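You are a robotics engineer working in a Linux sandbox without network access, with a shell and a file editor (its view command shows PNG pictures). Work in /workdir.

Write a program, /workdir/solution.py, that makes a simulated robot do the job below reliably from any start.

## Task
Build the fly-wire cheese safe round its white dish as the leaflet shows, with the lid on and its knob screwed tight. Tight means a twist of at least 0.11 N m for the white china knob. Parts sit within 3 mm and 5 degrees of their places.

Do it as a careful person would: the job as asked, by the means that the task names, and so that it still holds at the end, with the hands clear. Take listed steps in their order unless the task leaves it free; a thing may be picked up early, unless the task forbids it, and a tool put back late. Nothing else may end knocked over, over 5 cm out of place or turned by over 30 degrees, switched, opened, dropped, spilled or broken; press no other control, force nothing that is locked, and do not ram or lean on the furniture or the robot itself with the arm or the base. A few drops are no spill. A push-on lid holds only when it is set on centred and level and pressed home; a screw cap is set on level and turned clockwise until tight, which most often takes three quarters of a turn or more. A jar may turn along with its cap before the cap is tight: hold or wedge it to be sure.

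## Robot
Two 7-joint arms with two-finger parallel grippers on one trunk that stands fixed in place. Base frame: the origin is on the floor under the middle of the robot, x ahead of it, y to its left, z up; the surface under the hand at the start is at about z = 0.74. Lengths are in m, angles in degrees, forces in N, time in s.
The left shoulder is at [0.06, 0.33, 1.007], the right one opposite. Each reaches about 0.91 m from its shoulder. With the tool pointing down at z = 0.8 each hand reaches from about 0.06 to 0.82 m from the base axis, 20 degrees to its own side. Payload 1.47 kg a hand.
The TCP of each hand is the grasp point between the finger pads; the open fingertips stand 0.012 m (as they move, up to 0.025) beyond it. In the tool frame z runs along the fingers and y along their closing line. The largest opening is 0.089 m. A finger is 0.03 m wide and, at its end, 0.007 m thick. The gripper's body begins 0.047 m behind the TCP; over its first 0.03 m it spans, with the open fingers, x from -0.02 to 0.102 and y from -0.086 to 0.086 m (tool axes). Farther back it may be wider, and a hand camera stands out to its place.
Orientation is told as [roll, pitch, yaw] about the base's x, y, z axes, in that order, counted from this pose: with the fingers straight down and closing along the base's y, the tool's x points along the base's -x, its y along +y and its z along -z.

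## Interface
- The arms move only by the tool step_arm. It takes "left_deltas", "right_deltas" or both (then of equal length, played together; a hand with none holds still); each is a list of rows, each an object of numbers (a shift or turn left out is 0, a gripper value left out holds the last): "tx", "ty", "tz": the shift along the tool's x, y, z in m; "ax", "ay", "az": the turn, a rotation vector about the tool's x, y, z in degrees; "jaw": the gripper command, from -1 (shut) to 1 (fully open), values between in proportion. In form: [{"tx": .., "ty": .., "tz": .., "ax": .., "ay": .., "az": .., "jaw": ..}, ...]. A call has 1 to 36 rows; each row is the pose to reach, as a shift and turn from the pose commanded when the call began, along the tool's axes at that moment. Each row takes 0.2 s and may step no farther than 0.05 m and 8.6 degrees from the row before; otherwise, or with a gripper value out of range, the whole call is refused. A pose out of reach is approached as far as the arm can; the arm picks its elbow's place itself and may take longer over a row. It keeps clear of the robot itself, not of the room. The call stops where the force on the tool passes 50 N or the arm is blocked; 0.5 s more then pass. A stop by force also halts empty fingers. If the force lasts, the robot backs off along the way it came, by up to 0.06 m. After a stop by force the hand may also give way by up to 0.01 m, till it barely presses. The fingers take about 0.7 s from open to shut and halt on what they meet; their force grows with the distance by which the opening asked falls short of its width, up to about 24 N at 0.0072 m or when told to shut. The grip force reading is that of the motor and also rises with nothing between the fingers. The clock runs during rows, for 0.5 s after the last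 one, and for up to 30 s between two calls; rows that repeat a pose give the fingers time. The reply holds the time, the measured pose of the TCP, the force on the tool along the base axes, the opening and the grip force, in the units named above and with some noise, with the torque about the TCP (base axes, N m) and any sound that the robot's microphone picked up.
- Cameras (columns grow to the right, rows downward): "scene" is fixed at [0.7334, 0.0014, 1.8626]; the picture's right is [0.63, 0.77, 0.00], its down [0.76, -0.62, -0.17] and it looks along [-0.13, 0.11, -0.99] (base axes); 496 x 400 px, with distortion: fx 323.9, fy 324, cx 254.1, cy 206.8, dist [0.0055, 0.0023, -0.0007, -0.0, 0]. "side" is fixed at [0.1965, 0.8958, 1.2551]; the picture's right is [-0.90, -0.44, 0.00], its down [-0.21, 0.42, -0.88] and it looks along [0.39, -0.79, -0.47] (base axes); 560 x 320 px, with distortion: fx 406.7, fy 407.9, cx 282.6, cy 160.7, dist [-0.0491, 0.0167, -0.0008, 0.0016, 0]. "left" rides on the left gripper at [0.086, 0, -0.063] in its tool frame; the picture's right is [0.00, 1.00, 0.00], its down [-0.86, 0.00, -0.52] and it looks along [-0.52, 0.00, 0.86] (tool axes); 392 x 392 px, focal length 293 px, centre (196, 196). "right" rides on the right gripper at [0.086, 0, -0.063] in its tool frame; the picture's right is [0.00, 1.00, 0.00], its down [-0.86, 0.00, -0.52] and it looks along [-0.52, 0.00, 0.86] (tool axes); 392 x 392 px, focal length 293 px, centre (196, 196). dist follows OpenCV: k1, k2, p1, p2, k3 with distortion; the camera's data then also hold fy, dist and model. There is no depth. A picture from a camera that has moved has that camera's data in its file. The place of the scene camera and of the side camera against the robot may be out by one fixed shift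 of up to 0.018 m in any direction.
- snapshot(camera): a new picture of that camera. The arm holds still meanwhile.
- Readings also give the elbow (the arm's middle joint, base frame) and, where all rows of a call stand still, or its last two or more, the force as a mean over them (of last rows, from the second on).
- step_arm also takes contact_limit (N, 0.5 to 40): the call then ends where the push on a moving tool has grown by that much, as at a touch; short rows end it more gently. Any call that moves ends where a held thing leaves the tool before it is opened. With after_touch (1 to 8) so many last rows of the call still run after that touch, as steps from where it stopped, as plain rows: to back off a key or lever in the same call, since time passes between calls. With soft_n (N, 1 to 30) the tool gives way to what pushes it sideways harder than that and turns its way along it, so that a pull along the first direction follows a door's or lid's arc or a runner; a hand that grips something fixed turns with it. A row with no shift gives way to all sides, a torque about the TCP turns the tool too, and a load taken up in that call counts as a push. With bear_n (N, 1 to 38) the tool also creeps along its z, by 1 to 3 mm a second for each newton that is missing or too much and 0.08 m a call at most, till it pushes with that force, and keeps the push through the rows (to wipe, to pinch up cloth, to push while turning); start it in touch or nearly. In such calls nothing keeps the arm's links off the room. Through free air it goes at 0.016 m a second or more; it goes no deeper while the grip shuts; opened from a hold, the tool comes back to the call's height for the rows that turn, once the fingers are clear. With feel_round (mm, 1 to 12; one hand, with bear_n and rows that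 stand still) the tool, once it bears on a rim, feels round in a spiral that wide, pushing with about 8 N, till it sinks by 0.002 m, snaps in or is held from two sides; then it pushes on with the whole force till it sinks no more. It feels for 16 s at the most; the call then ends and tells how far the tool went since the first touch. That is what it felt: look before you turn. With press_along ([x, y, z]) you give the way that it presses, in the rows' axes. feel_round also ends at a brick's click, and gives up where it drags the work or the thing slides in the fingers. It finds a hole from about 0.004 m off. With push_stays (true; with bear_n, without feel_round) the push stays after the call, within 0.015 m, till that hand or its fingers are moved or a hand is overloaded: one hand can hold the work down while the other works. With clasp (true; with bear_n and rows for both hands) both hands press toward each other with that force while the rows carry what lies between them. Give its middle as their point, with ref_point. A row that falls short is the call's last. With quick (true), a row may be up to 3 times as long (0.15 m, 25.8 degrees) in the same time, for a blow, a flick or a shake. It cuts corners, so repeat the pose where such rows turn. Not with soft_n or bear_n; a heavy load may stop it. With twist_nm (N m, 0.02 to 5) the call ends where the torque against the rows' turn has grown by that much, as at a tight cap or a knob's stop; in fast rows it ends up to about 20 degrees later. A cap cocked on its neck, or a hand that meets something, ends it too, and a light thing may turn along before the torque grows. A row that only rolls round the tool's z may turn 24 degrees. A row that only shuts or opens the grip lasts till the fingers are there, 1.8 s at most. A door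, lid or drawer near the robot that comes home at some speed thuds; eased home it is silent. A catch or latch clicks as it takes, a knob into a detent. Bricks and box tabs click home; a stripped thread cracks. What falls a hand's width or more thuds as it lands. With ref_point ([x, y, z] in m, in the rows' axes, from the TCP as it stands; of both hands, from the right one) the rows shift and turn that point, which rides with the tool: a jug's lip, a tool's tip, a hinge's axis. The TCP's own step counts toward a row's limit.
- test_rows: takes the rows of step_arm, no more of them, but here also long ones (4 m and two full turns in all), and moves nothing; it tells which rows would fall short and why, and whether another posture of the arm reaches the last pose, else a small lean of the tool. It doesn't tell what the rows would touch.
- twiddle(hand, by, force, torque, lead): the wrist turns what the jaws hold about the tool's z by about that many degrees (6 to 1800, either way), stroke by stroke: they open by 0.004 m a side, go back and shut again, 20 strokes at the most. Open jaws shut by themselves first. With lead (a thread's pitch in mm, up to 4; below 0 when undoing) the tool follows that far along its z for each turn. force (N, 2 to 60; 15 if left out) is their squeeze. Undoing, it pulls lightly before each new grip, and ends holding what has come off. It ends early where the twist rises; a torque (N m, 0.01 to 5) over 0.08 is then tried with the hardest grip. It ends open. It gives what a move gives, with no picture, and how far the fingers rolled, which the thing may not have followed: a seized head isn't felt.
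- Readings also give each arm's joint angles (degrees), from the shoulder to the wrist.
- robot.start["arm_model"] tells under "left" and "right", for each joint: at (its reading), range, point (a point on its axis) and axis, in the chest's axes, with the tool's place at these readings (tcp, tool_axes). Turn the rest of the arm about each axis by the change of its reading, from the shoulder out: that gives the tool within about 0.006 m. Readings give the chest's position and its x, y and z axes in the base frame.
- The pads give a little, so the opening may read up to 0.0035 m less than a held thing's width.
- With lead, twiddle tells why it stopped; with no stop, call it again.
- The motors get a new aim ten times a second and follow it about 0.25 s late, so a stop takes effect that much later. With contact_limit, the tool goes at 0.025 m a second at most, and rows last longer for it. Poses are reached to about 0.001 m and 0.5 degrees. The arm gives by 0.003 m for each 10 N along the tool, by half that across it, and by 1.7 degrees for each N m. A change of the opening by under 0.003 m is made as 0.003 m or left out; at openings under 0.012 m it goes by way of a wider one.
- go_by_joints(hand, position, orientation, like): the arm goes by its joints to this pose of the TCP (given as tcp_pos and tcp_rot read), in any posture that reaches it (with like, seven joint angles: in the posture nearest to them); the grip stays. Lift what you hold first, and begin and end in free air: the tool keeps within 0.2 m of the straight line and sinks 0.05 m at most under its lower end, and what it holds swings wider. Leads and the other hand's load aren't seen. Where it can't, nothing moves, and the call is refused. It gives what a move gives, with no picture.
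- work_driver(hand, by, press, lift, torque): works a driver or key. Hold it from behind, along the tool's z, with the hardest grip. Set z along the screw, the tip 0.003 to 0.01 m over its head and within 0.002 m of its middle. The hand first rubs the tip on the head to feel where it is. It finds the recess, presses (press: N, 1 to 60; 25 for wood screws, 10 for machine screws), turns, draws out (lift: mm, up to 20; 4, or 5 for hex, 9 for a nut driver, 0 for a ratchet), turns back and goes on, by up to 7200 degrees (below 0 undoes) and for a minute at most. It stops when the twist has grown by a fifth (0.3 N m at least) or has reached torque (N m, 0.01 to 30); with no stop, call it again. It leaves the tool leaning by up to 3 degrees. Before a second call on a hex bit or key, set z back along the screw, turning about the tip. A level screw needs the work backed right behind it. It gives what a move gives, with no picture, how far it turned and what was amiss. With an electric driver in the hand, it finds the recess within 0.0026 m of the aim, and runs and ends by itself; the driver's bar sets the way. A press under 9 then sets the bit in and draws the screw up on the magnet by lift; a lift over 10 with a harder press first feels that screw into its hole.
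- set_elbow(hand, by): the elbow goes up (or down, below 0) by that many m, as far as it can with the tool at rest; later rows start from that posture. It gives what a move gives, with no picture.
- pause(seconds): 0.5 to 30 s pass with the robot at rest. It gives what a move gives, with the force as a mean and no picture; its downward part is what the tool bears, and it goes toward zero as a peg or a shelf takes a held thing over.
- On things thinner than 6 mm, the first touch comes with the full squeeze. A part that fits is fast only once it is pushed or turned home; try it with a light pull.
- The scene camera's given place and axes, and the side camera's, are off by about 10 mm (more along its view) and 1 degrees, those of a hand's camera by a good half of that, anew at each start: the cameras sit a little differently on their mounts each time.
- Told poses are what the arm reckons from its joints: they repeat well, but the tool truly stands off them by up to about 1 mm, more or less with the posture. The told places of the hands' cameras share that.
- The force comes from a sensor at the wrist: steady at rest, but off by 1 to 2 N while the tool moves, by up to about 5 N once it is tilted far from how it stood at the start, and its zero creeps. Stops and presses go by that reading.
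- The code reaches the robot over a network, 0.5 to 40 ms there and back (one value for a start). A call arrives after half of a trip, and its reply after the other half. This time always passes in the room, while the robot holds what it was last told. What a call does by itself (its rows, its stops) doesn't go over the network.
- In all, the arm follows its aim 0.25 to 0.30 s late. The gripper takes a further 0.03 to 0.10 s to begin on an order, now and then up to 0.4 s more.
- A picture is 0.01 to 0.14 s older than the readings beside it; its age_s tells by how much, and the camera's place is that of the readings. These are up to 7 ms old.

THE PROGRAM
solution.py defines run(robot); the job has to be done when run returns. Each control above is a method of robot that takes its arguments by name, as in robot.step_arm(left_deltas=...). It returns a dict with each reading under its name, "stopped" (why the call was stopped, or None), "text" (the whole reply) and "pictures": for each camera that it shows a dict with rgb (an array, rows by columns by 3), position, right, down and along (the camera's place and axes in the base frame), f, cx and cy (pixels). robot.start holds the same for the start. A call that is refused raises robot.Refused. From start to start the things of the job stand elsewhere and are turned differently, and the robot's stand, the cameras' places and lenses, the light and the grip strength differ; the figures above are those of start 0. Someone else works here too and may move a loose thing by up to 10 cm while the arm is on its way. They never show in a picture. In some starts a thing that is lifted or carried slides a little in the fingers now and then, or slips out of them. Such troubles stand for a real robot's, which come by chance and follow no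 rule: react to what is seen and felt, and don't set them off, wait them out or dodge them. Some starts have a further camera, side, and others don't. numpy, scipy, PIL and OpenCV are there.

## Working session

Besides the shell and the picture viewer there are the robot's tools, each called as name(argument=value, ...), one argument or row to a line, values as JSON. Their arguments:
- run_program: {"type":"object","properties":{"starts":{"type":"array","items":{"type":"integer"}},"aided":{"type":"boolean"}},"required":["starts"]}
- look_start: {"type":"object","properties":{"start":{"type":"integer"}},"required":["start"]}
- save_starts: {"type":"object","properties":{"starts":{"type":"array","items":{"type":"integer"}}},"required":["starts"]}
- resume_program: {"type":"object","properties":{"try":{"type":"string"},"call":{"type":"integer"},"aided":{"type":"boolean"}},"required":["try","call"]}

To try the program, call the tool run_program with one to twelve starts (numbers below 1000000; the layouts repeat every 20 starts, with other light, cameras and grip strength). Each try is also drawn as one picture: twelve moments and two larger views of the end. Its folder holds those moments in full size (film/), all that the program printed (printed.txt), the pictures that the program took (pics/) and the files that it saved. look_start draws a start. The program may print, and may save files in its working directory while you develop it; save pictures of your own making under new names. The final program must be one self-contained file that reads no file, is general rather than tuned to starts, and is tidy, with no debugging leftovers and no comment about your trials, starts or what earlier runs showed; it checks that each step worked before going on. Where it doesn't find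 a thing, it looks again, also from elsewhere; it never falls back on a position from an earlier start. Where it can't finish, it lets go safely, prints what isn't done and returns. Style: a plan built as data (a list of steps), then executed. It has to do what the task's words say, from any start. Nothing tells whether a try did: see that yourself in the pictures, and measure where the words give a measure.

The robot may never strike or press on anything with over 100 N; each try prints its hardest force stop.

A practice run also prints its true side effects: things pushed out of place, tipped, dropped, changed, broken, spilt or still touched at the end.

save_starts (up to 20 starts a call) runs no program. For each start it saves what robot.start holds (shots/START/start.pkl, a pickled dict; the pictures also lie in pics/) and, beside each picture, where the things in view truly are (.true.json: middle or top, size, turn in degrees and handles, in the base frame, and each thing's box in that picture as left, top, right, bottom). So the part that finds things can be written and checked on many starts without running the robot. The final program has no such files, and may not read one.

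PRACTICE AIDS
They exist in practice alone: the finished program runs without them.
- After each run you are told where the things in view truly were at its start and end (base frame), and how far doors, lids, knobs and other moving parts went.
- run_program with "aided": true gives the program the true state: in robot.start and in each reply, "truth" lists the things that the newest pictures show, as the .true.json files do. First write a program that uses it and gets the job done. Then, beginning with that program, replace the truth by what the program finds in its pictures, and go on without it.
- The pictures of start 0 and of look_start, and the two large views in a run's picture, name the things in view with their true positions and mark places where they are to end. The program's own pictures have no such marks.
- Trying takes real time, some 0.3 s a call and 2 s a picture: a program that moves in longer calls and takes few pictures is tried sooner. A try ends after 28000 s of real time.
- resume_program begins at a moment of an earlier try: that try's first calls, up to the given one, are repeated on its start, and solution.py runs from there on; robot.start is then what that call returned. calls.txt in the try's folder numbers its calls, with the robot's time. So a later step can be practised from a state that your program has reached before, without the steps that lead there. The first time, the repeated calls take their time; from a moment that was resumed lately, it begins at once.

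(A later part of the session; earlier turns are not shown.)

```bash
cd /workdir; cat src/70_planning.py src/90_plan.py
```

```text
# -------------------------------------------------------------------------------- grips and ways

VIEW_BACK, HOVER, LIFT = 0.055, 0.025, 0.035
LEAST_GAP, LEAST_SPARE = 0.004, 0.006


def effort(arm, stages, opening=0.0, obstacles=None):
    """The cost of each option, given as a row of the tool's poses; infinite if out of reach or in the way."""
    stages = np.stack(stages, -3)
    joints, spare = solve(arm.side, stages)
    cost = np.where(spare > LEAST_SPARE, strain(joints, spare), np.inf).reshape(-1, stages.shape[-3]).max(1)
    joints = joints.reshape(len(cost), -1, 7)
    cost[np.ptp(joints, axis=1).max(1) > 60] = np.inf
    able = np.isfinite(cost)
    if obstacles is not None and able.any():
        gaps = obstacles.gaps(*arm_balls(arm.side, joints[able].reshape(-1, 7), hand_balls(opening)))
        gaps = gaps.reshape(able.sum(), -1).min(1)
        cost[able] += np.where(gaps > LEAST_GAP, np.maximum(0.02 - gaps, 0) / 0.01, np.inf)
    return cost.reshape(stages.shape[:-3])


def grip_costs(scene, arm, thing, gone=(), more=()):
    """The cost of taking a thing by each of its grips, with some things gone and some more in the way."""
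    how = HANDLING[thing.kind]
    tools = thing.place @ how.grips
    stages = [tools @ pose(z=-VIEW_BACK), tools, pose(z=LIFT) @ tools]
    return effort(arm, stages, how.opening, scene.obstacles(arm, [thing, *gone], more)) + how.costs


def seat_costs(scene, arm, thing, goals, locals_, entry):
    """The cost of setting a thing on each goal (rows) from each of its poses in the hand (columns)."""
    how = HANDLING[thing.kind]
    tools = pose(z=0.003) @ np.asarray(goals)[:, None] @ np.linalg.inv(locals_)
    stages = [pose(z=entry + HOVER) @ tools, tools, tools @ pose(z=-VIEW_BACK)]
    return effort(arm, stages, how.opening, scene.obstacles(arm, [thing]))


def choose(scene, thing, goals, upright=False, sliding=False):
    """The cost, arm and grip of the easiest way to bring a thing to one of the goals."""
    how, options = HANDLING[thing.kind], []
    for arm in scene.arms:
        costs = np.where(upright & ~how.upright, np.inf, grip_costs(scene, arm, thing))
        able = np.isfinite(costs)
        if able.any() and sliding:
            tools = [place @ how.grips[able] for place in between(thing.place, goals[0], (0, 0.5, 1))]
            costs[able] += effort(arm, tools, how.opening, scene.obstacles(arm, scene.group(thing.root)))
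        elif able.any():
            costs[able] += seat_costs(scene, arm, thing, goals, np.linalg.inv(how.grips[able]), how.entry).min(0)
        options.append((costs.min(), arm, how.grips[costs.argmin()]))
    return min(options, key=lambda option: option[0])


def lookout(scene, thing, tool, guides):
    """A pose at or somewhat above `tool` from which the camera sees enough of the guides past a held part."""
    arm, turn = thing.holder, pose(yaw=yaw_of(tool))
    shifts = carry(turn, [(0, 0, 0), *product((0, -0.02, 0.02, -0.04, 0.04), (0, -0.03, 0.03), (0.025, 0.06, 0.1))])
    tools = np.array([shifted(tool, shift) for shift in shifts])
    costs = effort(arm, [tools], arm.opening, scene.obstacles(arm)) + np.linalg.norm(shifts, axis=1) / 0.04
    costs[scene.gaps(arm, solve(arm.side, tools)[0]) < 0] = np.inf
    for i in np.flatnonzero(np.isfinite(costs)):
        camera, sight = tools[i] @ arm.mount, np.zeros((2, 2))
        cover = pairs(scene.standing()) + [(finger_shape(arm.opening), tools[i]), (thing.shape, tools[i] @ thing.local)]
        for shape, place in pairs(guides):
            points, ways = shape.outline(carry(inverse(place), camera[:3, 3]), FOCAL)
            points, ways = carry(place, points), ways @ place[:3, :3].T
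            seen = carry(inverse(camera), points)
            shown = (np.abs(seen[:, :2]) < 0.62 * seen[:, 2:]).all(1) & ~hidden(points, camera[:3, 3], cover)
            normals = unit(np.cross(ways, points - camera[:3, 3]))[shown, :2]
            sight += normals.T @ normals
        costs[i] += 20 / (np.linalg.eigvalsh(sight)[0] + 1)
    return tools[costs.argmin()]


def route(scene, arm, goal):
    """Postures by way of which the arm gets to a posture, clear of everything and, with a load, low."""
    obstacles, riders, loaded = scene.obstacles(arm), scene.riders(arm), bool(scene.group(arm))
    ends = np.array([arm.joints, goal])
    tools, end_gaps = link_frames(arm.side, ends)[-1], scene.gaps(arm, ends)
    if end_gaps[1] < -0.003:
        raise Trouble(f"there is no room where the {arm.side} arm is to go")

    @cache
    def crowding(a, b):
        joints = np.linspace(a, b, 3 + int((np.abs(np.subtract(b, a)) * (1, 1, 1, 1, 0.5, 0.5, 0.3)).max() / 1.5))
        gaps = obstacles.gaps(*arm_balls(arm.side, joints, riders))
        off = np.linalg.norm(link_frames(arm.side, joints)[-1][:, None, :3, 3] - tools[:, :3, 3], axis=2)
        wanted = np.minimum(0.04, (end_gaps + 0.3 * off).min(1))
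        clear = (gaps > np.minimum(0.008, (end_gaps - 0.002 + 0.1 * off).min(1))).all()
        return 200 * np.maximum(wanted - gaps, 0).max() if clear else np.inf

    def length(way):
        points = link_frames(arm.side, way)[-1][:, :3, 3]
        heights = (points[1:, 2] + points[:-1, 2]) / 2 - TABLE
        return len(way) + loaded * 100 * np.linalg.norm(np.diff(points, axis=0), axis=1) @ heights

    def above(tool):
        rises = (np.arange(0.82, 1.2, 0.025) if loaded else np.arange(0.88, 1.2, 0.06)) - tool[2, 3]
        postures = [solve(arm.side, raised(arm.side, tool, rise)) for rise in rises[rises > 0.02]]
        return [[]] + [[tuple(joints[0])] for joints, spare in postures if spare[0] > 0]

    best_cost, best = np.inf, None
    for aside in ((0, 0, 0), (-0.04, 0, 0), (0, 0.04, 0), (0, -0.04, 0), (0.04, 0, 0)):
        choices = product(([], [PARKING]), *(above(shifted(tool, aside)) for tool in tools))
        ways = [[tuple(ends[0]), *up, *middle, *down, tuple(ends[1])] for middle, up, down in choices]
        for cost, way in sorted(zip(map(length, ways), ways), key=lambda option: option[0]):
            for a, b in zip(way, way[1:]):
                cost += crowding(a, b) if cost < best_cost else 0
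            if cost < best_cost:
                best_cost, best = cost, way
        if best is not None:
            return np.array(best[1:])
    raise Trouble(f"no clear way was found for the {arm.side} arm")


def room_for(scene, thing, places, around):
    """The gap between a thing at each of these places and the table's edge or the (shape, pose) pairs around."""
    hx, hy, _ = thing.shape.corners(np.eye(4)).max((0, 1))
    footprint = np.array(list(product(spread(-hx, hx, 0.02), spread(-hy, hy, 0.02), [0.008])))
    points = footprint @ places[:, :3, :3].transpose(0, 2, 1) + places[:, None, :3, 3]
    edge = np.minimum(points[..., :2] - scene.table[0], scene.table[1] - points[..., :2]).min((1, 2))
    return np.minimum(Obstacles(around).gaps(points, 0.0), edge + 0.005)


def free_spots(scene, thing, near, reserved=()):
    """Places on the table with room for a part and well within reach, the best ones first."""
    spots = np.array([pose(x, y, TABLE, yaw_of(near)) for x, y in product(*map(spread, *scene.table, (0.012, 0.012)))])
    reach = np.min([np.linalg.norm(spots[:, :2, 3] - at[:2], axis=1) for at in SHOULDERS.values()], 0)
    gaps = room_for(scene, thing, spots, pairs(scene.standing([thing])) + list(reserved))
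    costs = np.linalg.norm((spots - near)[:, :2, 3], axis=1) / 0.2 + np.maximum(np.abs(reach - 0.5) - 0.1, 0) / 0.03
    costs += np.where(gaps > 0.007, np.maximum(0.06 - gaps, 0) / 0.02 + 0.02 / np.maximum(gaps, 0.007), np.inf)
    return spots[np.argsort(costs)[:min(120, np.isfinite(costs).sum())]]


def ease_of_building(scene, places):
    """The cost of reaching all seats that are still free, with the base at each of these places."""
    total, offsets = np.zeros(len(places)), {"base": np.eye(4)}
    for kind, how in HANDLING.items():
        loose = [thing for thing in scene.all(kind) if thing.seat is None]
        if how.seats:
            offsets[kind] = offsets[how.holder] @ how.seats[0]
        if how.seats and loose:
            side = min(SHOULDERS, key=lambda side: np.linalg.norm(SHOULDERS[side] - loose[0].place[:3, 3]))
            usable = how.upright | (kind != "knob")
            for seat in free_seats(scene, kind):
                goals = pose(z=how.entry + HOVER) @ places @ offsets[how.holder] @ how.seats[seat]
                joints, spare = solve(side, goals[:, None] @ how.grips[usable])
                costs = np.where(spare > LEAST_SPARE + 0.004, strain(joints, spare), 30).reshape(len(places), -1)
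                total += (costs + how.costs[usable]).min(1)
    return total


def ease_of_fetching(scene, place, gone):
    """The cost of taking each part in its turn, past the safe as it will stand at this place."""
    total, gone, safe = 0.0, [scene.one("base"), scene.one("dish"), *gone], [(SHAPES["safe"], place)]
    for kind in ("post", "panel", "frame", "lid", "knob"):
        for thing in nearest_first([thing for thing in scene.all(kind) if thing not in gone]):
            total += min(12, *(grip_costs(scene, arm, thing, gone, safe).min() for arm in scene.arms))
            gone.append(thing)
    return total


def nearest_first(things):
    return sorted(things, key=lambda thing: min(np.linalg.norm(at - thing.place[:3, 3]) for at in SHOULDERS.values()))


def free_seats(scene, kind):
    return [i for i in range(len(HANDLING[kind].seats)) if all(thing.seat != i for thing in scene.all(kind))]


def slides(scene, thing, shifts, yaws, movable=()):
    """Places that a thing can slide to in a straight line, with their costs and the movable things in the way."""
    moves = np.array([(x, y, yaw) for x, y, yaw in product(shifts, shifts, yaws)])
    ways = np.array([[shifted(thing.place @ pose(yaw=share * yaw), (share * x, share * y, 0)) for x, y, yaw in moves]
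                     for share in np.linspace(0, 1, 5)])

    def crowding(things):
        gaps = np.array([room_for(scene, thing, places, pairs(things)) for places in ways])
        clear = (gaps > np.minimum(0.012, gaps[0] - 0.001)).all(0)
        return np.where(clear, np.maximum(0.04 - gaps[-1], 0) / 0.02, np.inf)

    costs = np.hypot(*moves.T[:2]) / 0.05 + np.abs(moves[:, 2]) / 20 + 3 * np.any(moves, axis=1)
    costs += crowding(scene.standing([*scene.group(thing), *movable]))
    ways, costs = ways[:, np.isfinite(costs)], costs[np.isfinite(costs)]
    hindrances = np.array([crowding([other]) for other in movable]).reshape(-1, len(costs))
    in_the_way = [[other for other, cost in zip(movable, column) if cost == np.inf] for column in hindrances.T]
    return ways[-1], costs + np.minimum(hindrances, 4).sum(0), in_the_way
# ----------------------------------------------------------------------------------------- steps

STROKE, THREAD, TIGHT = 260, 0.001, 0.18


def bring_base_near(scene):
    """Slides the empty base to where its seats are easy to reach, if that is worth it."""
    base, movable = scene.one("base"), [scene.one(kind) for kind in ("frame", "lid", "knob", "dish")]
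    places, costs, in_the_way = slides(scene, base, np.arange(-9, 10) * 0.02, (0, -15, 15, -30, 30), movable)
    costs += ease_of_building(scene, places)
    for i in sorted(np.argsort(costs)[:25], key=lambda i: costs[i] + ease_of_fetching(scene, places[i], in_the_way[i])):
        if np.allclose(places[i], base.place):
            return
        if np.isfinite(shove_grip(scene, base, places[i])[0]):
            for thing in in_the_way[i]:
                set_aside(scene, thing, [(base.shape, place) for place in between(base.place, places[i], (0.5, 1))])
            return shove(scene, base, places[i])


def bring_panels_near(scene):
    """Draws the panel rack a little nearer if its farthest panel is hard to reach."""
    rack, how = scene.one("panel_rack"), HANDLING["panel"]
    panels = nearest_first([panel for panel in scene.all("panel") if panel.holder is rack])
    if not panels or min(grip_costs(scene, arm, panels[-1]).min() for arm in scene.arms) < 2.5:
        return
    places, costs, _ = slides(scene, rack, np.arange(-8, 9) * 0.005, (0, -8, 8, -15, 15, -22, 22))
    tools = (places @ panels[-1].local)[:, None] @ how.grips
    reach = [effort(arm, [tools @ pose(z=-VIEW_BACK), pose(z=LIFT) @ tools]) for arm in scene.arms]
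    costs += 3 * np.min(reach + how.costs, (0, 2))
    costs[~np.less([apart(place, scene.homes[rack]) for place in places], (0.043, 23)).all(1)] = np.inf
    if np.isfinite(costs.min()) and not np.allclose(places[costs.argmin()], rack.place):
        shove(scene, panels[0], places[costs.argmin()])


def set_aside(scene, thing, reserved=(), serves=lambda: True):
    """Moves a part to a free spot on the table that `serves`."""
    start = thing.local
    for spot in free_spots(scene, thing, start, reserved):
        thing.local = spot
        good, thing.local = serves(), start
        goals = np.array([spot @ pose(yaw=yaw) for yaw in QUARTERS])
        if good and np.isfinite(choose(scene, thing, goals)[0]):
            pick_up(scene, thing, lambda: goals)
            return set_down(scene, thing, [spot])
    raise Trouble(f"no free spot was found for the {thing.kind}")


def fetch(scene, thing, goals, upright):
    """Picks a thing up for its goals; if no grip serves at both ends, it is first set down nearer."""
    def serves():
        return np.isfinite(choose(scene, thing, goals(), upright)[0])

    if thing.holder is None and not serves():
        set_aside(scene, thing, serves=serves)
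    pick_up(scene, thing, goals, upright)


def fit_part(scene, kind):
    """Puts the next part of a kind into the farthest of its free seats."""
    how = HANDLING[kind]
    holder = scene.one(how.holder)
    loose = nearest_first([thing for thing in scene.all(kind) if thing.seat is None])
    thing = next((thing for thing in loose if thing.holder is not thing.rack), loose[0])
    shoulder = min(SHOULDERS.values(), key=lambda shoulder: np.linalg.norm(shoulder - thing.place[:3, 3]))
    seat = max(free_seats(scene, kind), key=lambda i: np.linalg.norm((holder.place @ how.seats[i])[:3, 3] - shoulder))
    fetch(scene, thing, lambda: holder.place @ how.seats[seat] @ how.turns, upright=kind == "knob")
    arm = thing.holder
    insert(scene, thing, holder, how.seats[seat] @ how.turns, how.entry)
    check_seated(scene, arm, thing)
    thing.seat = seat


def screw_knob(scene):
    """Turns the knob down its stud, stroke by stroke, and then tight."""
    knob, how = scene.one("knob"), HANDLING["knob"]

    def wound_back():
        costs = [np.median(grip_costs(scene, arm, knob)[how.upright]) for arm in scene.arms]
        arm, grip = scene.arms[np.argmin(costs)], how.grips[how.upright][0]
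        wrist = SENSES[arm.side][6] * solve(arm.side, knob.place @ grip)[0][0, 6]
        return min(costs), arm, grip @ pose(yaw=-STROKE / 2 - wrist)

    arm, grip = take(scene, knob, wound_back)
    arm.roll(90, 15, bear_n=3, twist_nm=0.1)
    tight = False
    for _ in range(14):
        free = arm.roll(STROKE / 2 - arm.wrist, 10, 0.0007, twist_nm=0.06)
        sunk = (arm.wrist + STROKE / 2) / 360 * THREAD
        knob.local = shifted(knob.local, -min(sunk, knob.local[2, 3] - BOSS_TOP) * UP)
        tight = not free and tighten(arm)
        if tight:
            break
        arm.jaws(0.042)
        arm.roll(-STROKE / 2 - arm.wrist, 22)
        arm.slide(knob.place @ grip)
        arm.jaws(0)
    let_go(arm, knob, knob.holder, knob.place)
    if not tight:
        raise Trouble("the knob has not come tight")
    check_seated(scene, arm, knob)


def tighten(arm):
    """Turns on in small steps; tells whether the twist has come to that of a tight knob."""
    twists = [0.0]
    while arm.wrist < 160 and len(twists) < 25 and min(twists[-2:]) < TIGHT:
        arm.play([{"az": 1.0}] + [{"az": 2.0}] * 3, arm.aim @ pose(yaw=2))
        twists.append(arm.torque[2])
    return min(twists[-2:]) >= TIGHT


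def clear_hands(scene):
    for arm in scene.arms:
        park(scene, arm)


def empty_hands(scene):
    """Puts back what the hands hold; where that fails, it first looks over the table."""
    for thing in filter(None, [held(scene, arm) for arm in scene.arms]):
        try:
            put_back(scene, thing)
        except Trouble:
            survey(scene)
            if isinstance(thing.holder, Arm):
                put_back(scene, thing)


def let_go_safely(scene):
    """Puts back what the hands hold, or else sets it on the table, and takes them clear."""
    try:
        empty_hands(scene)
    except Trouble:
        for thing in filter(None, [held(scene, arm) for arm in scene.arms]):
            set_down(scene, thing, free_spots(scene, thing, thing.place))
    clear_hands(scene)


PLAN = [
    ("find the parts", survey),
    ("bring the panels within reach", bring_panels_near),
    ("set the base within reach", bring_base_near),
    ("put the dish into the recess", fit_part, "dish"),
    *[(f"stand post {number} in the base", fit_part, "post") for number in range(1, 5)],
    ("see that the panels are still within reach", bring_panels_near),
    *[(f"slide panel {number} into the grooves", fit_part, "panel") for number in range(1, 5)],
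    ("set the top frame on the pegs", fit_part, "frame"),
    ("put the lid on", fit_part, "lid"),
    ("set the knob on its stud", fit_part, "knob"),
    ("screw the knob tight", screw_knob),
    ("take the hands clear", clear_hands),
]


def carry_out(robot, scene, title, action, *arguments, attempts=4):
    """Does a step; after a trouble it empties the hands, looks round and tries again. Tells if it is done."""
    for attempt in range(attempts):
        try:
            if attempt and action is not survey:
                empty_hands(scene)
                survey(scene)
            action(scene, *arguments)
            return True
        except (Trouble, robot.Refused) as trouble:
            print(f"{title}: {trouble}")
    return False


def run(robot):
    scene = Scene(robot)
    for number, step in enumerate(PLAN):
        if not carry_out(robot, scene, *step):
            carry_out(robot, scene, "let go safely", let_go_safely, attempts=2)
            print("Not done: " + "; ".join(title for title, *_ in PLAN[number:]))
            return
    print("The cheese safe is built and its knob is tight.")
```

```bash
cd /workdir; cat src/80_skills.py
```

```text
# ---------------------------------------------------------------------------------------- skills

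def drive(scene, arm, joints):
    """Takes an arm to a posture by a clear way, and minds what it holds."""
    if np.abs(arm.joints - joints).max() > 1:
        for posture in route(scene, arm, joints):
            arm.swing(posture)
            check_hold(scene, arm)
            if arm.stopped:
                raise Trouble(f"the {arm.side} arm was stopped on its way")


def park(scene, arm):
    """Takes an arm to where it waits, with the wrist turned so that a load is clear."""
    postures = arm.parking + np.outer((0, 70, -70, 140, -140), np.eye(7)[6])
    drive(scene, arm, postures[np.argmax(np.minimum(scene.gaps(arm, postures), 0.04))])


def travel(scene, arm, tool):
    """Takes an arm to a pose of its tool, with the other arm out of the way."""
    joints, spare = solve(arm.side, tool)
    if spare[0] < 0:
        raise Trouble(f"a place is out of the {arm.side} arm's reach")
    park(scene, scene.other(arm))
    if apart(arm.place, tool)[0] < 0.012 and np.abs(arm.joints - joints[0]).max() < 15:
        arm.slide(tool)
    else:
        drive(scene, arm, joints[0])


def held(scene, arm):
    return next((thing for thing in scene.things if thing.holder is arm), None)


def lose(thing):
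    """Notes that a part has fallen and is to be looked for."""
    thing.put(None, pose(*thing.place[:2, 3], TABLE, yaw_of(thing.place)))
    thing.seat, thing.fallen = None, True


def check_hold(scene, arm):
    thing = held(scene, arm)
    if thing and arm.opening < HANDLING[thing.kind].width - 0.004:
        lose(thing)
        raise Trouble(f"the {thing.kind} has slipped out of the fingers")


def survey_pictures(scene, arm, shift=(0.0, 0.0)):
    out, pictures = np.sign(SHOULDERS[arm.side][1]), []
    if not held(scene, arm):
        arm.jaws(WIDEST)
    for x, y, heading, slant in ((0.6, 0.28, 0, -5), (0.55, 0.05, -90, 0), (0.55, 0.27, 90, 0)):
        view = view_pose(MOUNT, (x + shift[0], (y + shift[1]) * out, TABLE), 0.55, heading * out, slant)
        if scene.gaps(arm, solve(arm.side, view)[0])[0] > 0.01:
            travel(scene, arm, view)
            pictures.append(scene.look(arm))
    return pictures


def survey(scene):
    """Looks over the table with both hands, again from elsewhere if need be, till all things are found."""
    for shift in ((0.0, 0.0), (-0.1, -0.03), (-0.02, 0.05)):
        views = [survey_pictures(scene, arm, shift) for arm in scene.arms]
        if not scene.calibrated:
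            for pictures in views:
                scene.calibrate(pictures)
            scene.search(sum(views, []), roughly=True)
            for pictures in views:
                scene.calibrate(pictures, [scene.one(kind) for kind in ("base", "frame", "lid")])
            scene.calibrated = True
            turn_parking_outward(scene)
        missing = scene.search(sum(views, []))
        if not missing:
            scene.homes = {thing: thing.local for thing in scene.things if thing.holder is None} | scene.homes
            return
    raise Trouble("not found: " + ", ".join(missing))


def turn_parking_outward(scene):
    """Has each arm wait as far to its own side as the wall lets it."""
    for arm in scene.arms:
        postures = np.array([(heading, *PARKING[1:]) for heading in range(-30, 1, 5)], float)
        gaps = Obstacles(scene.room()).gaps(*arm_balls(arm.side, postures, hand_balls(WIDEST)))
        arm.parking = postures[np.argmax(np.minimum(gaps, 0.05))]


def observe(scene, arm, thing):
    """Looks at a thing and measures it with all that it stands together with."""
    picture, root, doubt = scene.look(arm), thing.root, ASKEW if thing.fallen else ON_TABLE
    if not (scene.confirm([picture], root, doubt) or scene.confirm_piecemeal([picture], root)):
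        raise Trouble(f"the {root.kind} is not where it was")
    return picture


def find_grooves(pictures, post):
    """Turns a post's pose by quarter turns till its grooves lie where the pictures are dark."""
    scores = np.zeros(4)
    for picture, i in product(pictures, range(4)):
        side = post.place @ pose(0, 0, POST_LENGTH, QUARTERS[i])
        facing = unit(carry(inverse(side), picture.camera[:3, 3])[:2])[0]
        spots = [(0.01, -0.007), (0.01, -0.003)] if facing > 0.7 else [(0.007, 0), (0.008, 0)]
        points = carry(side, [[(x, y, z) for x, z in spots] for y in (-0.007, 0, 0.007)])
        light = np.log(picture.rgb.astype(np.float32).mean(2) + 3)
        left, middle, right = sample(light, picture.project(points)).mean(1)
        scores[i] += (facing > -0.7) * ((left + right) / 2 - middle - 0.3)
    post.local = post.local @ pose(yaw=QUARTERS[np.argmax(scores + np.roll(scores, -1))])


def take(scene, thing, chooser):
    """Grips a thing as `chooser` proposes, once a close look has shown it to be where it is expected."""
    how, pictures = HANDLING[thing.kind], []
    for _ in range(5):
        cost, arm, grip = chooser()
        if not np.isfinite(cost):
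            raise Trouble(f"no grip was found for the {thing.kind}")
        expected = thing.place
        arm.jaws(how.opening)
        travel(scene, arm, expected @ grip @ pose(z=-VIEW_BACK))
        pictures.append(observe(scene, arm, thing))
        if thing.kind == "post":
            find_grooves(pictures, thing)
        if np.less(apart(expected, thing.place), (0.005, 4)).all():
            break
    else:
        raise Trouble(f"the {thing.kind} keeps showing elsewhere")
    tool = thing.place @ grip
    arm.slide(tool @ pose(z=-0.04))
    if arm.slide(tool, 0.004, contact_limit=8):
        arm.jaws(0)
        if abs(arm.opening - how.width) < 0.003:
            return arm, grip
        arm.jaws(how.opening)
    arm.slide(tool @ pose(z=-VIEW_BACK))
    raise Trouble(f"the {thing.kind} was not gripped")


def pick_up(scene, thing, goals, upright=False):
    arm, grip = take(scene, thing, lambda: choose(scene, thing, goals(), upright))
    miss = inverse(arm.place) @ thing.place @ grip
    thing.put(arm, arm.place @ pose(miss[0, 3], 0, miss[2, 3], pitch=pitch_of(miss)) @ inverse(grip))
    arm.slide(shifted(arm.aim, LIFT * UP), 0.006)
    check_hold(scene, arm)
    taken = thing.place
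    measure_in_hand(scene, scene.look(arm), thing)
    slid = taken[2, 3] - thing.place[2, 3]
    if slid > 0.009 and not thing.rack:
        raise Trouble(f"the {thing.kind} has slid to the fingertips")
    if slid > 0.004:
        arm.slide(shifted(arm.aim, slid * UP), 0.006)


def let_go(arm, thing, holder, place):
    arm.jaws(HANDLING[thing.kind].opening)
    thing.put(holder, place)
    arm.slide(arm.aim @ pose(z=-VIEW_BACK), 0.01)


def measure_in_hand(scene, picture, thing):
    """Measures how far a part has slid and swung in the fingers; tells whether it was seen."""
    how = HANDLING[thing.kind]
    pinch = pose(z=how.depth, pitch=pitch_of(-thing.local))
    drops = np.arange(0.006, 0.031 if thing.rack else 0.019, 0.006)
    return scene.confirm([picture], thing, how.slack, pinch, drops=drops, sure=0.4)


def find_toe(picture, panel):
    """Swings a held panel's pose till its near lower corner lies where its green ends in the picture."""
    end = np.sign(panel.local[0, 0]) * PANEL_HALF
    hinge, angles = pose(0.85 * end, 0, PANEL_HEIGHT), np.sign(end) * np.arange(6, -6, -0.05)
    swings = np.array([hinge @ pose(pitch=angle) @ inverse(hinge) for angle in angles])
    toes = np.array([(end, y, BEVEL, 1) for y in (-0.001, 0, 0.001)]) @ (panel.place @ swings).transpose(0, 2, 1)
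    pixels = picture.project(toes[..., :3])
    colours = sample(picture.rgb.astype(np.float32), pixels, cv2.INTER_CUBIC).mean(1).clip(0) + 3
    tint = np.log(colours / colours[:, 1:2]) * (1, 0, 0.6)
    unlike = np.linalg.norm(tint - np.median(tint[:20], axis=0), axis=1)
    if unlike.max() > 0.11:
        border = np.argmax(unlike > unlike[np.argmax(unlike > 0.11):][:14].max() / 2)
        rise = np.gradient(sample(picture.colours, pixels, cv2.INTER_CUBIC)[..., 0].mean(1))
        rise *= np.exp(-((np.arange(len(rise)) - border - 2) / 7) ** 2)
        panel.local = panel.local @ swings[rise.argmax() if rise.max() > 0.55 * picture.grain else border]


def line_up(scene, thing, guides, close):
    """Measures, in one picture, a held part and the things that it meets first on the way into its seat."""
    arm, root = thing.holder, guides[0].root
    check_hold(scene, arm)
    picture = scene.look(arm)
    if not (close or scene.confirm([picture], root, ON_TABLE) or scene.confirm([picture], root, ON_TABLE, by=guides)):
        raise Trouble(f"the {root.kind} is not where it was")
    if not measure_in_hand(scene, picture, thing):
        raise Trouble(f"the {thing.kind} is not seen as it should lie in the fingers")
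    if thing.kind == "panel":
        find_toe(picture, thing)
    scene.confirm([picture], root, [0.001, 0.001, 0, 0, 0, 0], by=guides, widths=(0, 1))


def lower(arm, thing, goal, entry):
    """Lowers a held thing till it rests or catches; tells how far above the goal that is."""
    def height():
        return thing.place[2, 3] - goal[2, 3]

    free = arm.torque
    for end, step, limit in ((max(entry - 0.01, -0.008), 0.002, 3), (-0.008, 0.004, 5)):
        for _ in range(3):
            before = height()
            arrived = arm.slide(shifted(arm.aim, (end - before) * UP), step, contact_limit=limit)
            if thing.kind == "panel" and abs((arm.torque - free) @ arm.place[:3, 1]) > 0.16:
                return height()
            if arrived:
                break
            if height() < 0.002 or before - height() < 0.0007:
                return height()
    return height()


def insert(scene, thing, holder, seats, entry):
    """Brings a held part over the easiest of some seats, lines it up by sight, lowers it home and lets go."""
    arm = thing.holder
    costs = seat_costs(scene, arm, thing, holder.place @ seats, thing.local[None], entry)[:, 0]
    if not np.isfinite(costs.min()):
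        raise Trouble(f"the {thing.kind}'s seat is out of reach with this grip")
    local, home, guides = seats[costs.argmin()], min(entry / 2, 0.007), [holder]
    if holder.kind == "base" and thing.kind in ("panel", "frame"):
        guides = [post for post in scene.all("post") if np.linalg.norm((post.local - local)[:2, 3]) < 0.11]

    def over(height):
        return shifted(holder.place @ local, (entry + height) * UP) @ inverse(thing.local)

    for _ in range(4):
        travel(scene, arm, lookout(scene, thing, over(HOVER), guides))
        line_up(scene, thing, guides, close=False)
        for _ in range(3):
            arm.slide(over(0.02), 0.015)
            arm.slide(over(0.005), 0.005, contact_limit=5)
            line_up(scene, thing, guides, close=True)
            if np.less(apart(thing.place, over(0.005) @ thing.local), (0.0025, 1.5)).all():
                break
            arm.slide(shifted(arm.aim, 0.012 * UP))
        arm.slide(over(0.003))
        above = lower(arm, thing, holder.place @ local, entry)
        if above > home and thing.kind in ("post", "frame", "knob"):
            arm.bear(8, feel_round=3)
            above = thing.place[2, 3] - (holder.place @ local)[2, 3]
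        if above < home:
            return let_go(arm, thing, holder, holder.place @ local)
        arm.slide(shifted(arm.aim, (entry + HOVER - above) * UP), 0.006)
    raise Trouble(f"the {thing.kind} does not go into its seat")


def looks_at(scene, arm, thing):
    """Pictures of a thing: from where the arm is, and then from two other sides."""
    yield scene.look(arm)
    middle, headings = thing.shape.corners(thing.place).mean((0, 1)), np.arange(0, 360, 30)
    views = np.array([view_pose(arm.mount, middle, 0.24, heading, 35) for heading in headings])
    costs = effort(arm, [views], arm.opening, scene.obstacles(arm))
    for _ in range(2):
        if np.isfinite(costs.min()):
            travel(scene, arm, views[costs.argmin()])
            yield scene.look(arm)
            costs[np.cos(np.radians(headings - headings[costs.argmin()])) > 0.6] = np.inf


def check_seated(scene, arm, thing):
    """Measures a part that has just been let go; it has to lie at its seat."""
    local, found = thing.local, None
    for picture in looks_at(scene, arm, thing):
        if scene.confirm([picture], thing.root, ON_TABLE) and scene.confirm([picture], thing, IN_SEAT):
            found, thing.local = thing.local, local
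            if np.less(apart(found, local), (0.003, 4)).all():
                if thing.kind in ("dish", "frame", "lid"):
                    thing.local = pose(*found[:2, 3], local[2, 3], yaw_of(found))
                return
    if found is None:
        lose(thing)
        raise Trouble(f"the {thing.kind} is not in its seat")
    thing.local = found
    raise Trouble(f"the {thing.kind} does not lie as it should")


def set_down(scene, thing, spots):
    """Sets a held part on the table at the first of these spots that its arm can serve."""
    arm, foot = thing.holder, thing.shape.corners(np.eye(4))[..., 2].min()
    for spot in spots:
        goals = np.array([spot @ pose(z=-foot, yaw=yaw) for yaw in QUARTERS])
        costs = seat_costs(scene, arm, thing, goals, thing.local[None], 0.0)[:, 0]
        if np.isfinite(costs.min()):
            goal = goals[costs.argmin()]
            travel(scene, arm, shifted(goal, HOVER * UP) @ inverse(thing.local))
            measure_in_hand(scene, scene.look(arm), thing)
            arm.slide(shifted(goal, 0.015 * UP) @ inverse(thing.local))
            if lower(arm, thing, goal, 0.0) > 0.008:
                arm.slide(shifted(arm.aim, LIFT * UP), 0.006)
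                raise Trouble(f"something is in the way under the {thing.kind}")
            return let_go(arm, thing, None, goal)
    raise Trouble(f"no free spot was found for the {thing.kind}")


def put_back(scene, thing):
    """Puts a held part into a free slot of its rack, or else on the table near where it first lay."""
    if thing.rack:
        taken = [other.local for other in scene.all(thing.kind) if other.holder is thing.rack]
        slots = [slot for slot in SLOTS[thing.kind] if all(apart(slot, other)[0] > 0.01 for other in taken)]
        seats = np.array([slot @ pose(yaw=yaw) for slot in slots for yaw in (0, 180)])
        insert(scene, thing, thing.rack, seats, RACK_ENTRY)
    else:
        set_down(scene, thing, free_spots(scene, thing, scene.homes[thing]))


def shove(scene, handle, place):
    """Slides what `handle` stands in, or is, to another place on the table."""
    root = handle.root
    arm, _ = take(scene, handle, lambda: shove_grip(scene, handle, place))
    offset = inverse(root.place) @ arm.aim
    if handle is root:
        arm.slide(shifted(arm.aim, 0.003 * UP), 0.002)
    arm.slide(shifted(place, 0.003 * UP * (handle is root)) @ offset, 0.006, 2.0, contact_limit=20)
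    root.local = pose(*(arm.place @ inverse(offset))[:2, 3], TABLE, yaw_of(arm.place @ inverse(offset)))
    if handle is root:
        arm.slide(shifted(arm.aim, -0.003 * UP), 0.002)
    let_go(arm, handle, handle.holder, handle.place)
    observe(scene, arm, root)


def shove_grip(scene, handle, place):
    return choose(scene, handle, [place @ inverse(handle.root.place) @ handle.place], upright=True, sliding=True)
```

View /workdir/runs/051_start117/film.png

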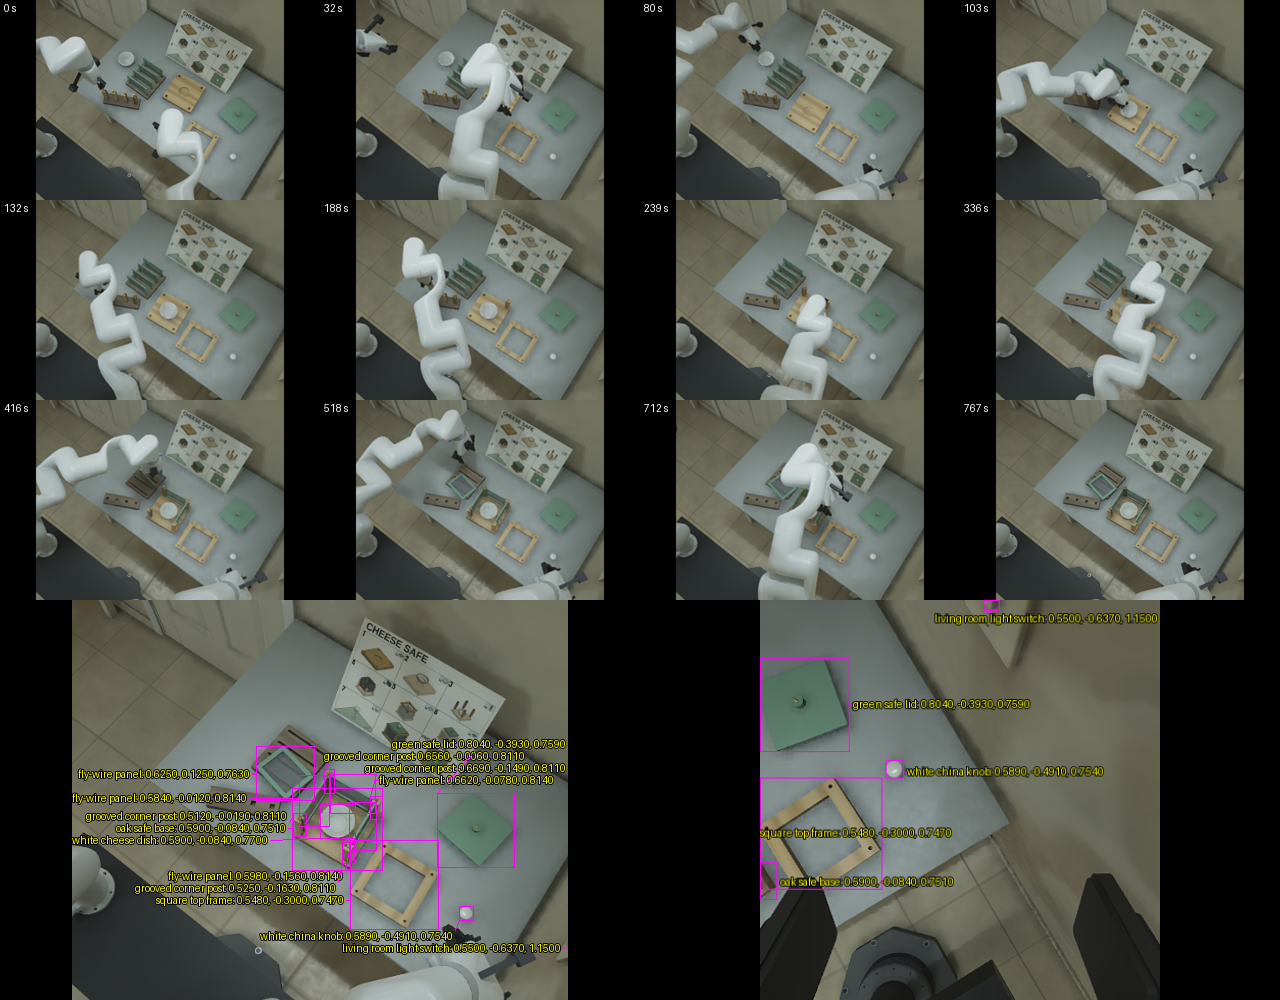

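View /workdir/runs/051_start128/film.png

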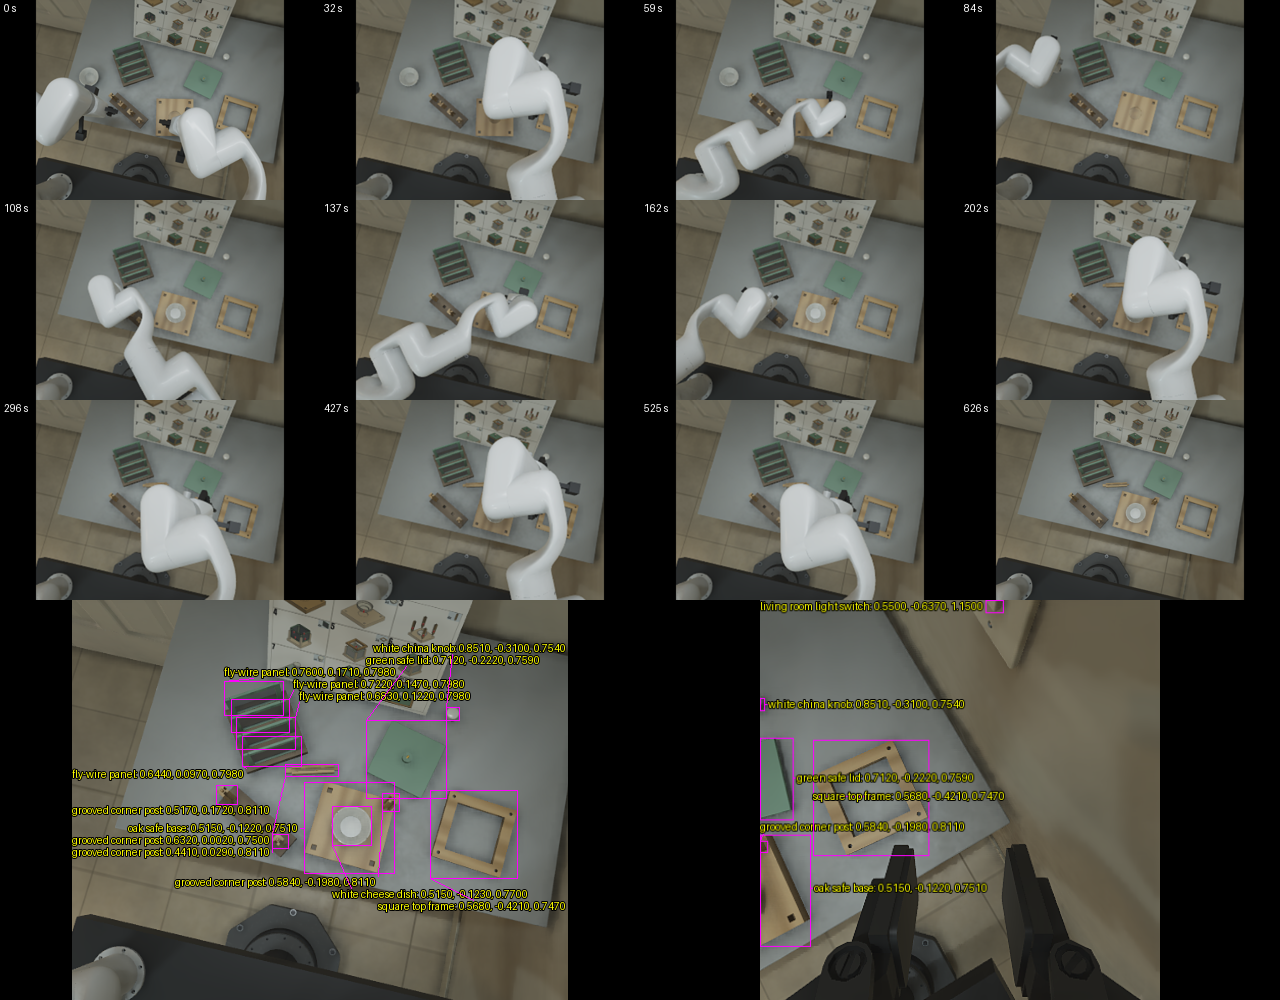

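```bash
cd /workdir; ls dev; cat dev/drop.py dev/expL.py dev/dbg.py dev/build.sh dev/ed.py; cat dev/lib.py; grep -l -i "panel" dev/exp*.py; grep -h "slipped" runs/0[2-5]*/printed.txt | sort | uniq -c; grep -l "panel has slipped\|post has slipped" runs/*/printed.txt
```

```text
build.sh
bundle.pkl
c1.py
c2.py
c3.py
c4.py
c5.py
cal3.pkl
dbg.py
drop.py
drops.py
ed.py
exp.sh
expA.py
expB.py
expC.py
expD.py
expE.py
expF.py
expG.py
expH.py
expI.py
expJ.py
expK.py
expL.py
expM.py
expN.py
expS.py
exphead.py
explib.py
fall.py
fall2.py
fall3.py
fall4.py
fall5.py
fm.pkl
g1.py
g2.py
g3.pkl
g3.py
g4.py
hi.py
joint.pkl
lib.py
m1.py
m1.txt
m2.py
m2.txt
m3.py
m3.txt
m4.py
m5.py
m6.py
meas.py
mock.py
mont.py
mount3.pkl
mv.py
p1.py
p2.py
p3.py
p4.py
p5.py
pk.py
plotlay.py
pr.sh
q1.py
q2.py
restore.py
scenes.pkl
slips.py
sum.sh
syn.py
t.py
t10.py
t11.py
t12.py
t13.py
t14.py
t15.py
t16.py
t17.py
t18.py
t19.py
t2.py
t20.py
t21.py
t22.py
t3.py
t4.py
t5.py
t6.py
t7.py
t8.py
t9.py
t_kin.py
v.py
w.py
z.py
z2.py
# practice only: lets the part go somewhere along its loaded way
DROP = dict(want=lambda thing: False, rng=None)
_drive = drive
def drive(scene, arm, joints):
    thing = held(scene, arm)
    if thing and np.abs(arm.joints - joints).max() > 1 and DROP['want'](thing):
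        way = np.r_[[arm.joints], route(scene, arm, joints)]
        dense = np.concatenate([np.linspace(a, b, 40) for a, b in zip(way, way[1:])])
        tools = link_frames(arm.side, dense)[-1]; s = np.r_[0, np.cumsum(np.linalg.norm(np.diff(tools[:, :3, 3], axis=0), axis=1))]
        share = DROP['rng'].uniform(0.05, 1.0); k = int(np.searchsorted(s, share * s[-1] - 0.05)); e = min(len(s) - 1, int(np.searchsorted(s, share * s[-1] + 0.03)))
        for q in way[1:k // 40 + 1]: arm.swing(q)
        if np.abs(arm.joints - dense[k]).max() > 1: arm.swing(dense[k])
        w = inverse(arm.aim) @ tools[e]; tw = Rotation.from_matrix(w[:3, :3]).as_rotvec(degrees=True)
        n = int(max(2, np.ceil(np.linalg.norm(w[:3, 3]) / 0.04), np.ceil(np.linalg.norm(tw) / 8)))
        jaw = 2 * (HANDLING[thing.kind].width + 0.012) / WIDEST - 1
        rows = [dict(zip(("tx", "ty", "tz", "ax", "ay", "az"), map(float, np.r_[w[:3, 3], tw] * min(1, (i + 1) / n))), **({'jaw': jaw} if i >= n - 2 else {})) for i in range(n + 2)]
        arm.play(rows, tools[e]); print(f'DROPPED {thing.kind} at share {share:.2f}, foot {(thing.place[:3, 3] - TABLE * UP).round(3).tolist()}'); say('DROPPED', thing.kind)
        arm.jaws(0)
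        return check_hold(scene, arm)
    return _drive(scene, arm, joints)
_run = run
def run(robot):
    DROP['rng'] = np.random.default_rng(int(abs(robot.start['left_tcp_pos'][0]) * 1e4) + 2); left = set(KINDS)
    def want(t):
        go = t.kind in left and (t.kind == 'dish' or all(p.seat is not None for p in DBG['scene'].all('panel')))
        if go: left.discard(t.kind)
        return go
    DROP['want'] = want; _run(robot)
import pickle, time
np.set_printoptions(precision=1, suppress=True, linewidth=200)
DBG = dict(n=0, t=0, truth={}, log=open('log.txt', 'w', buffering=1))
def say(*a): print(f"{DBG['t']:.0f}", *a, file=DBG['log'])
def lean_of(m): return np.degrees(np.arccos(np.clip(m[2, 2], -1, 1)))
def p6(m): return np.r_[m[:3, 3] * 1e3, Rotation.from_matrix(m[:3, :3]).as_rotvec(degrees=True)]
_read = Arm.read
def read(self, r):
    _read(self, r); DBG['t'] = r['time']; self.reply = r
    snd = [l for l in r.get('text', '').split('\n') if 'sound' in l or 'heard' in l]
    if self.stopped or snd: say('   stop', self.side[0], str(self.stopped)[:70], self.place[:3, 3] * 1e3, 'F', self.force, *snd)
Arm.read = read
_look = Scene.look
def look(self, arm):
    p = _look(self, arm); DBG['n'] += 1; p.n = DBG['n']
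    st = dict(rgb=p.rgb, f=p.focal, cx=p.centre[0] + .5, cy=p.centre[1] + .5, side=arm.side, tool=p.tool, opening=arm.opening, mount=arm.mount,
              things=[(t.kind, self.things.index(t.holder) if isinstance(t.holder, Thing) else t.holder and t.holder.side, t.local) for t in self.things])
    st['rgb'] = cv2.imencode('.png', p.rgb)[1]; pickle.dump(st, open(f"p{p.n:03d}.pkl", 'wb')); return p
Scene.look = look
_measure = Scene.measure
def measure(self, pictures, thing, doubt, pivot=None, search=True, by=None):
    f = _measure(self, pictures, thing, doubt, pivot, search, by); d = np.asarray(doubt, float); x = np.zeros(6); x[d > 0] = f.x
    if thing.kind != 'leaflet': say(f"   p{pictures[0].n} {thing.kind}{'@hand' if isinstance(thing.holder, Arm) else '/' + by[0].kind if by else ''} {f.support:.2f}/{f.count}", (x * [1e3, 1e3, 1e3, 1, 1, 1])[d > 0])
    return f
Scene.measure = measure
def traced(name, after=lambda r, *a: ''):
    fn = globals()[name]
    def w(*a, **k):
        try: r = fn(*a, **k)
        except Exception as e: say(' ', name, 'RAISED', repr(e)[:200]); raise
        say(' ', name, after(r, *a)); return r
    globals()[name] = w
traced('take', lambda r, sc, t, c: f"{t.kind} {r[0].side} tilt {180 - lean_of(r[1]):.0f} w={r[0].opening * 1e3:.1f} at {t.place[:2, 3] * 1e3} q={r[0].joints.round()}")
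traced('lower', lambda r, arm, t, goal, e: f"above {r * 1e3:.1f} err {p6(inverse(goal) @ t.place)} F {arm.force}")
traced('shove', lambda r, sc, h, place: f"{h.root.kind} miss {p6(inverse(place) @ h.root.place)}")
traced('tighten', lambda r, arm: f"{r} wrist {arm.wrist:.0f} T {arm.torque * 100}")
traced('measure_in_hand', lambda r, sc, p, t: f"{t.kind} {r} p{p.n} {p6(t.local)}")
traced("insert"); traced('check_seated'); traced('survey')
_roll = Arm.roll
def roll(self, *a, **k):
    r = _roll(self, *a, **k); say('   roll', round(a[0]), r, f'wrist {self.wrist:.0f} z {self.place[2, 3] * 1e3:.1f} w {self.opening * 1e3:.1f}', 'F', self.force, 'T', self.torque * 100); return r
Arm.roll = roll
_init = Scene.__init__
def init(self, robot): _init(self, robot); DBG['scene'] = self
Scene.__init__ = init
_bear = Arm.bear
def bear(self, *a, **k):
    _bear(self, *a, **k); say('   bear', a, k, self.place[:3, 3] * 1e3, self.force)
Arm.bear = bear
def announce(title, action):
    def w(*a): say('==', title); return action(*a)
    return globals()['survey'] if action.__name__ == 'survey' else w
PLAN = [(t, announce(t, a), *r) for t, a, *r in PLAN]
#!/bin/bash
# usage: build.sh [experiment file]
cd /workdir; python3 - "$@" <<'PY'
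import glob,sys,re
parts=[open(f).read().strip('\n') for f in sorted(glob.glob('src/*.py'))]+[open(f).read().strip('\n') for f in sys.argv[1:]]
open('solution.py','w').write('\n\n\n'.join(parts)+'\n')
PY
python3 -m py_compile solution.py && wc -l solution.py
def sub(f,a,b):
    f='/workdir/'+f; s=open(f).read(); assert s.count(a)==1,(f,a,s.count(a)); open(f,'w').write(s.replace(a,b))
def cut(f,a,b,new):
    f='/workdir/'+f; s=open(f).read(); i=s.index(a); j=s.index(b,i) if b else len(s); open(f,'w').write(s[:i]+new+s[j:])
import glob,pickle,json,sys,time,types
for _f in sorted(glob.glob('/workdir/src/*.py')): exec(compile(open(_f).read(),_f,'exec'))
from mont import mont
def lean_of(m): return np.degrees(np.arccos(np.clip(m[2, 2], -1, 1)))
np.set_printoptions(precision=4,suppress=True,linewidth=170)
def fake_robot(r): return types.SimpleNamespace(start=r)
def oldpic(f,arm):
    r=pickle.load(open('/workdir/runs/'+f+'.pkl','rb')); arm.read(r['last'])
    return Picture(r['pictures'][arm.side],arm)
def draw(fit,S=3,crop=True,gamma=0.75,size=620):
    ims={}
    for pic,px,n,_ in fit.lines():
        if id(pic) not in ims: ims[id(pic)]=[cv2.resize((255*(pic.rgb[:,:,::-1]/255.)**gamma).astype(np.uint8),None,fx=S,fy=S,interpolation=cv2.INTER_CUBIC),[]]
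        im,al=ims[id(pic)]; al+=list(px)
        for p in px: cv2.circle(im,tuple(int(v) for v in np.round((p+.5)*S-.5)),1,(0,0,255),-1)
    out=[]
    for im,al in ims.values():
        if crop and al:
            lo=np.maximum((np.min(al,0)-12)*S,0).astype(int); hi=((np.max(al,0)+12)*S).astype(int); im=im[lo[1]:hi[1],lo[0]:hi[0]]
        f=min(1,size/max(im.shape)); out.append(cv2.resize(im,None,fx=f,fy=f,interpolation=cv2.INTER_AREA))
    return out
def sheet(ims,out='/workdir/pics/a.png',cols=4,H=480):
    rows=[]
    for i in range(0,len(ims),cols):
        r=np.zeros((H,cols*H,3),np.uint8)
        for j,im in enumerate(ims[i:i+cols]):
            s=H/max(im.shape[:2]); im=cv2.resize(im,None,fx=s,fy=s,interpolation=cv2.INTER_AREA)[:H,:H]; r[:im.shape[0],j*H:j*H+im.shape[1]]=im
        rows.append(r)
    cv2.imwrite(out,np.vstack(rows))
def rdir(s): return f"{'014' if s<10 else '015'}_start{s}"
def startof(s): return pickle.load(open(f'/workdir/runs/{rdir(s)}/start.pkl','rb'))
def kind_of(n): return ('post_rack' if n=='post rack' else 'panel_rack' if n=='panel rack' else 'post' if 'post' in n else 'panel' if 'panel' in n else 'base' if 'base' in n else 'frame' if 'frame' in n else 'lid' if 'lid' in n else 'dish' if 'dish' in n else 'knob' if 'knob' in n else n)
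def truth(s):
    out={}
    for t in startof(s)['truth']: out.setdefault(kind_of(t['name']),[]).append(pose(*t['centre'][:2],TABLE,t.get('yaw',0)))
    return out
def load(run,n):
    d=glob.glob(f'/workdir/runs/{run}*')[0]; st=pickle.load(open(f'{d}/p{n:03d}.pkl','rb'))
    sc=Scene(fake_robot(startof(0))); arms={a.side:a for a in sc.arms}; arm=arms[st['side']]
    arm.place,arm.opening,arm.mount=st['tool'],st['opening'],st['mount']
    for t,(k,h,l) in zip(sc.things,st['things']): t.holder=sc.things[h] if isinstance(h,int) else h and arms[h]; t.local=l
    st['rgb']=cv2.imdecode(st['rgb'],1)
    return sc,arm,Picture(st,arm,sc.group(arm))
def overlay(sc,pic,things=None,S=3,crop=False,size=900):
    things=things or [t for t in sc.things if t.root.local is not None and t.kind!='leaflet']
    f=Fit.__new__(Fit); f.layout=lambda x:[(pic,pic.camera,*p) for p in pairs(things)]; f.doubt=np.ones(1); f.x=np.zeros(1); f.cover=sc.cover([pic],things)
    return draw(f,S=S,crop=crop,size=size)[0]
dev/expA.py
dev/expC.py
dev/expD.py
dev/expI.py
dev/expJ.py
dev/expK.py
dev/expL.py
dev/expM.py
     16 put the dish into the recess: the dish has slipped out of the fingers
      9 put the lid on: the lid has slipped out of the fingers
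      1 set the base within reach: the frame has slipped out of the fingers
      1 set the knob on its stud: the knob has slipped out of the fingers
     11 set the top frame on the pegs: the frame has slipped out of the fingers
      1 slide panel 2 into the grooves: the panel has slipped out of the fingers
      1 slide panel 3 into the grooves: the panel has slipped out of the fingers
      2 stand post 2 in the base: the post has slipped out of the fingers
runs/025_start103/printed.txt
runs/025_start84/printed.txt
runs/051_start117/printed.txt
runs/051_start128/printed.txt
```

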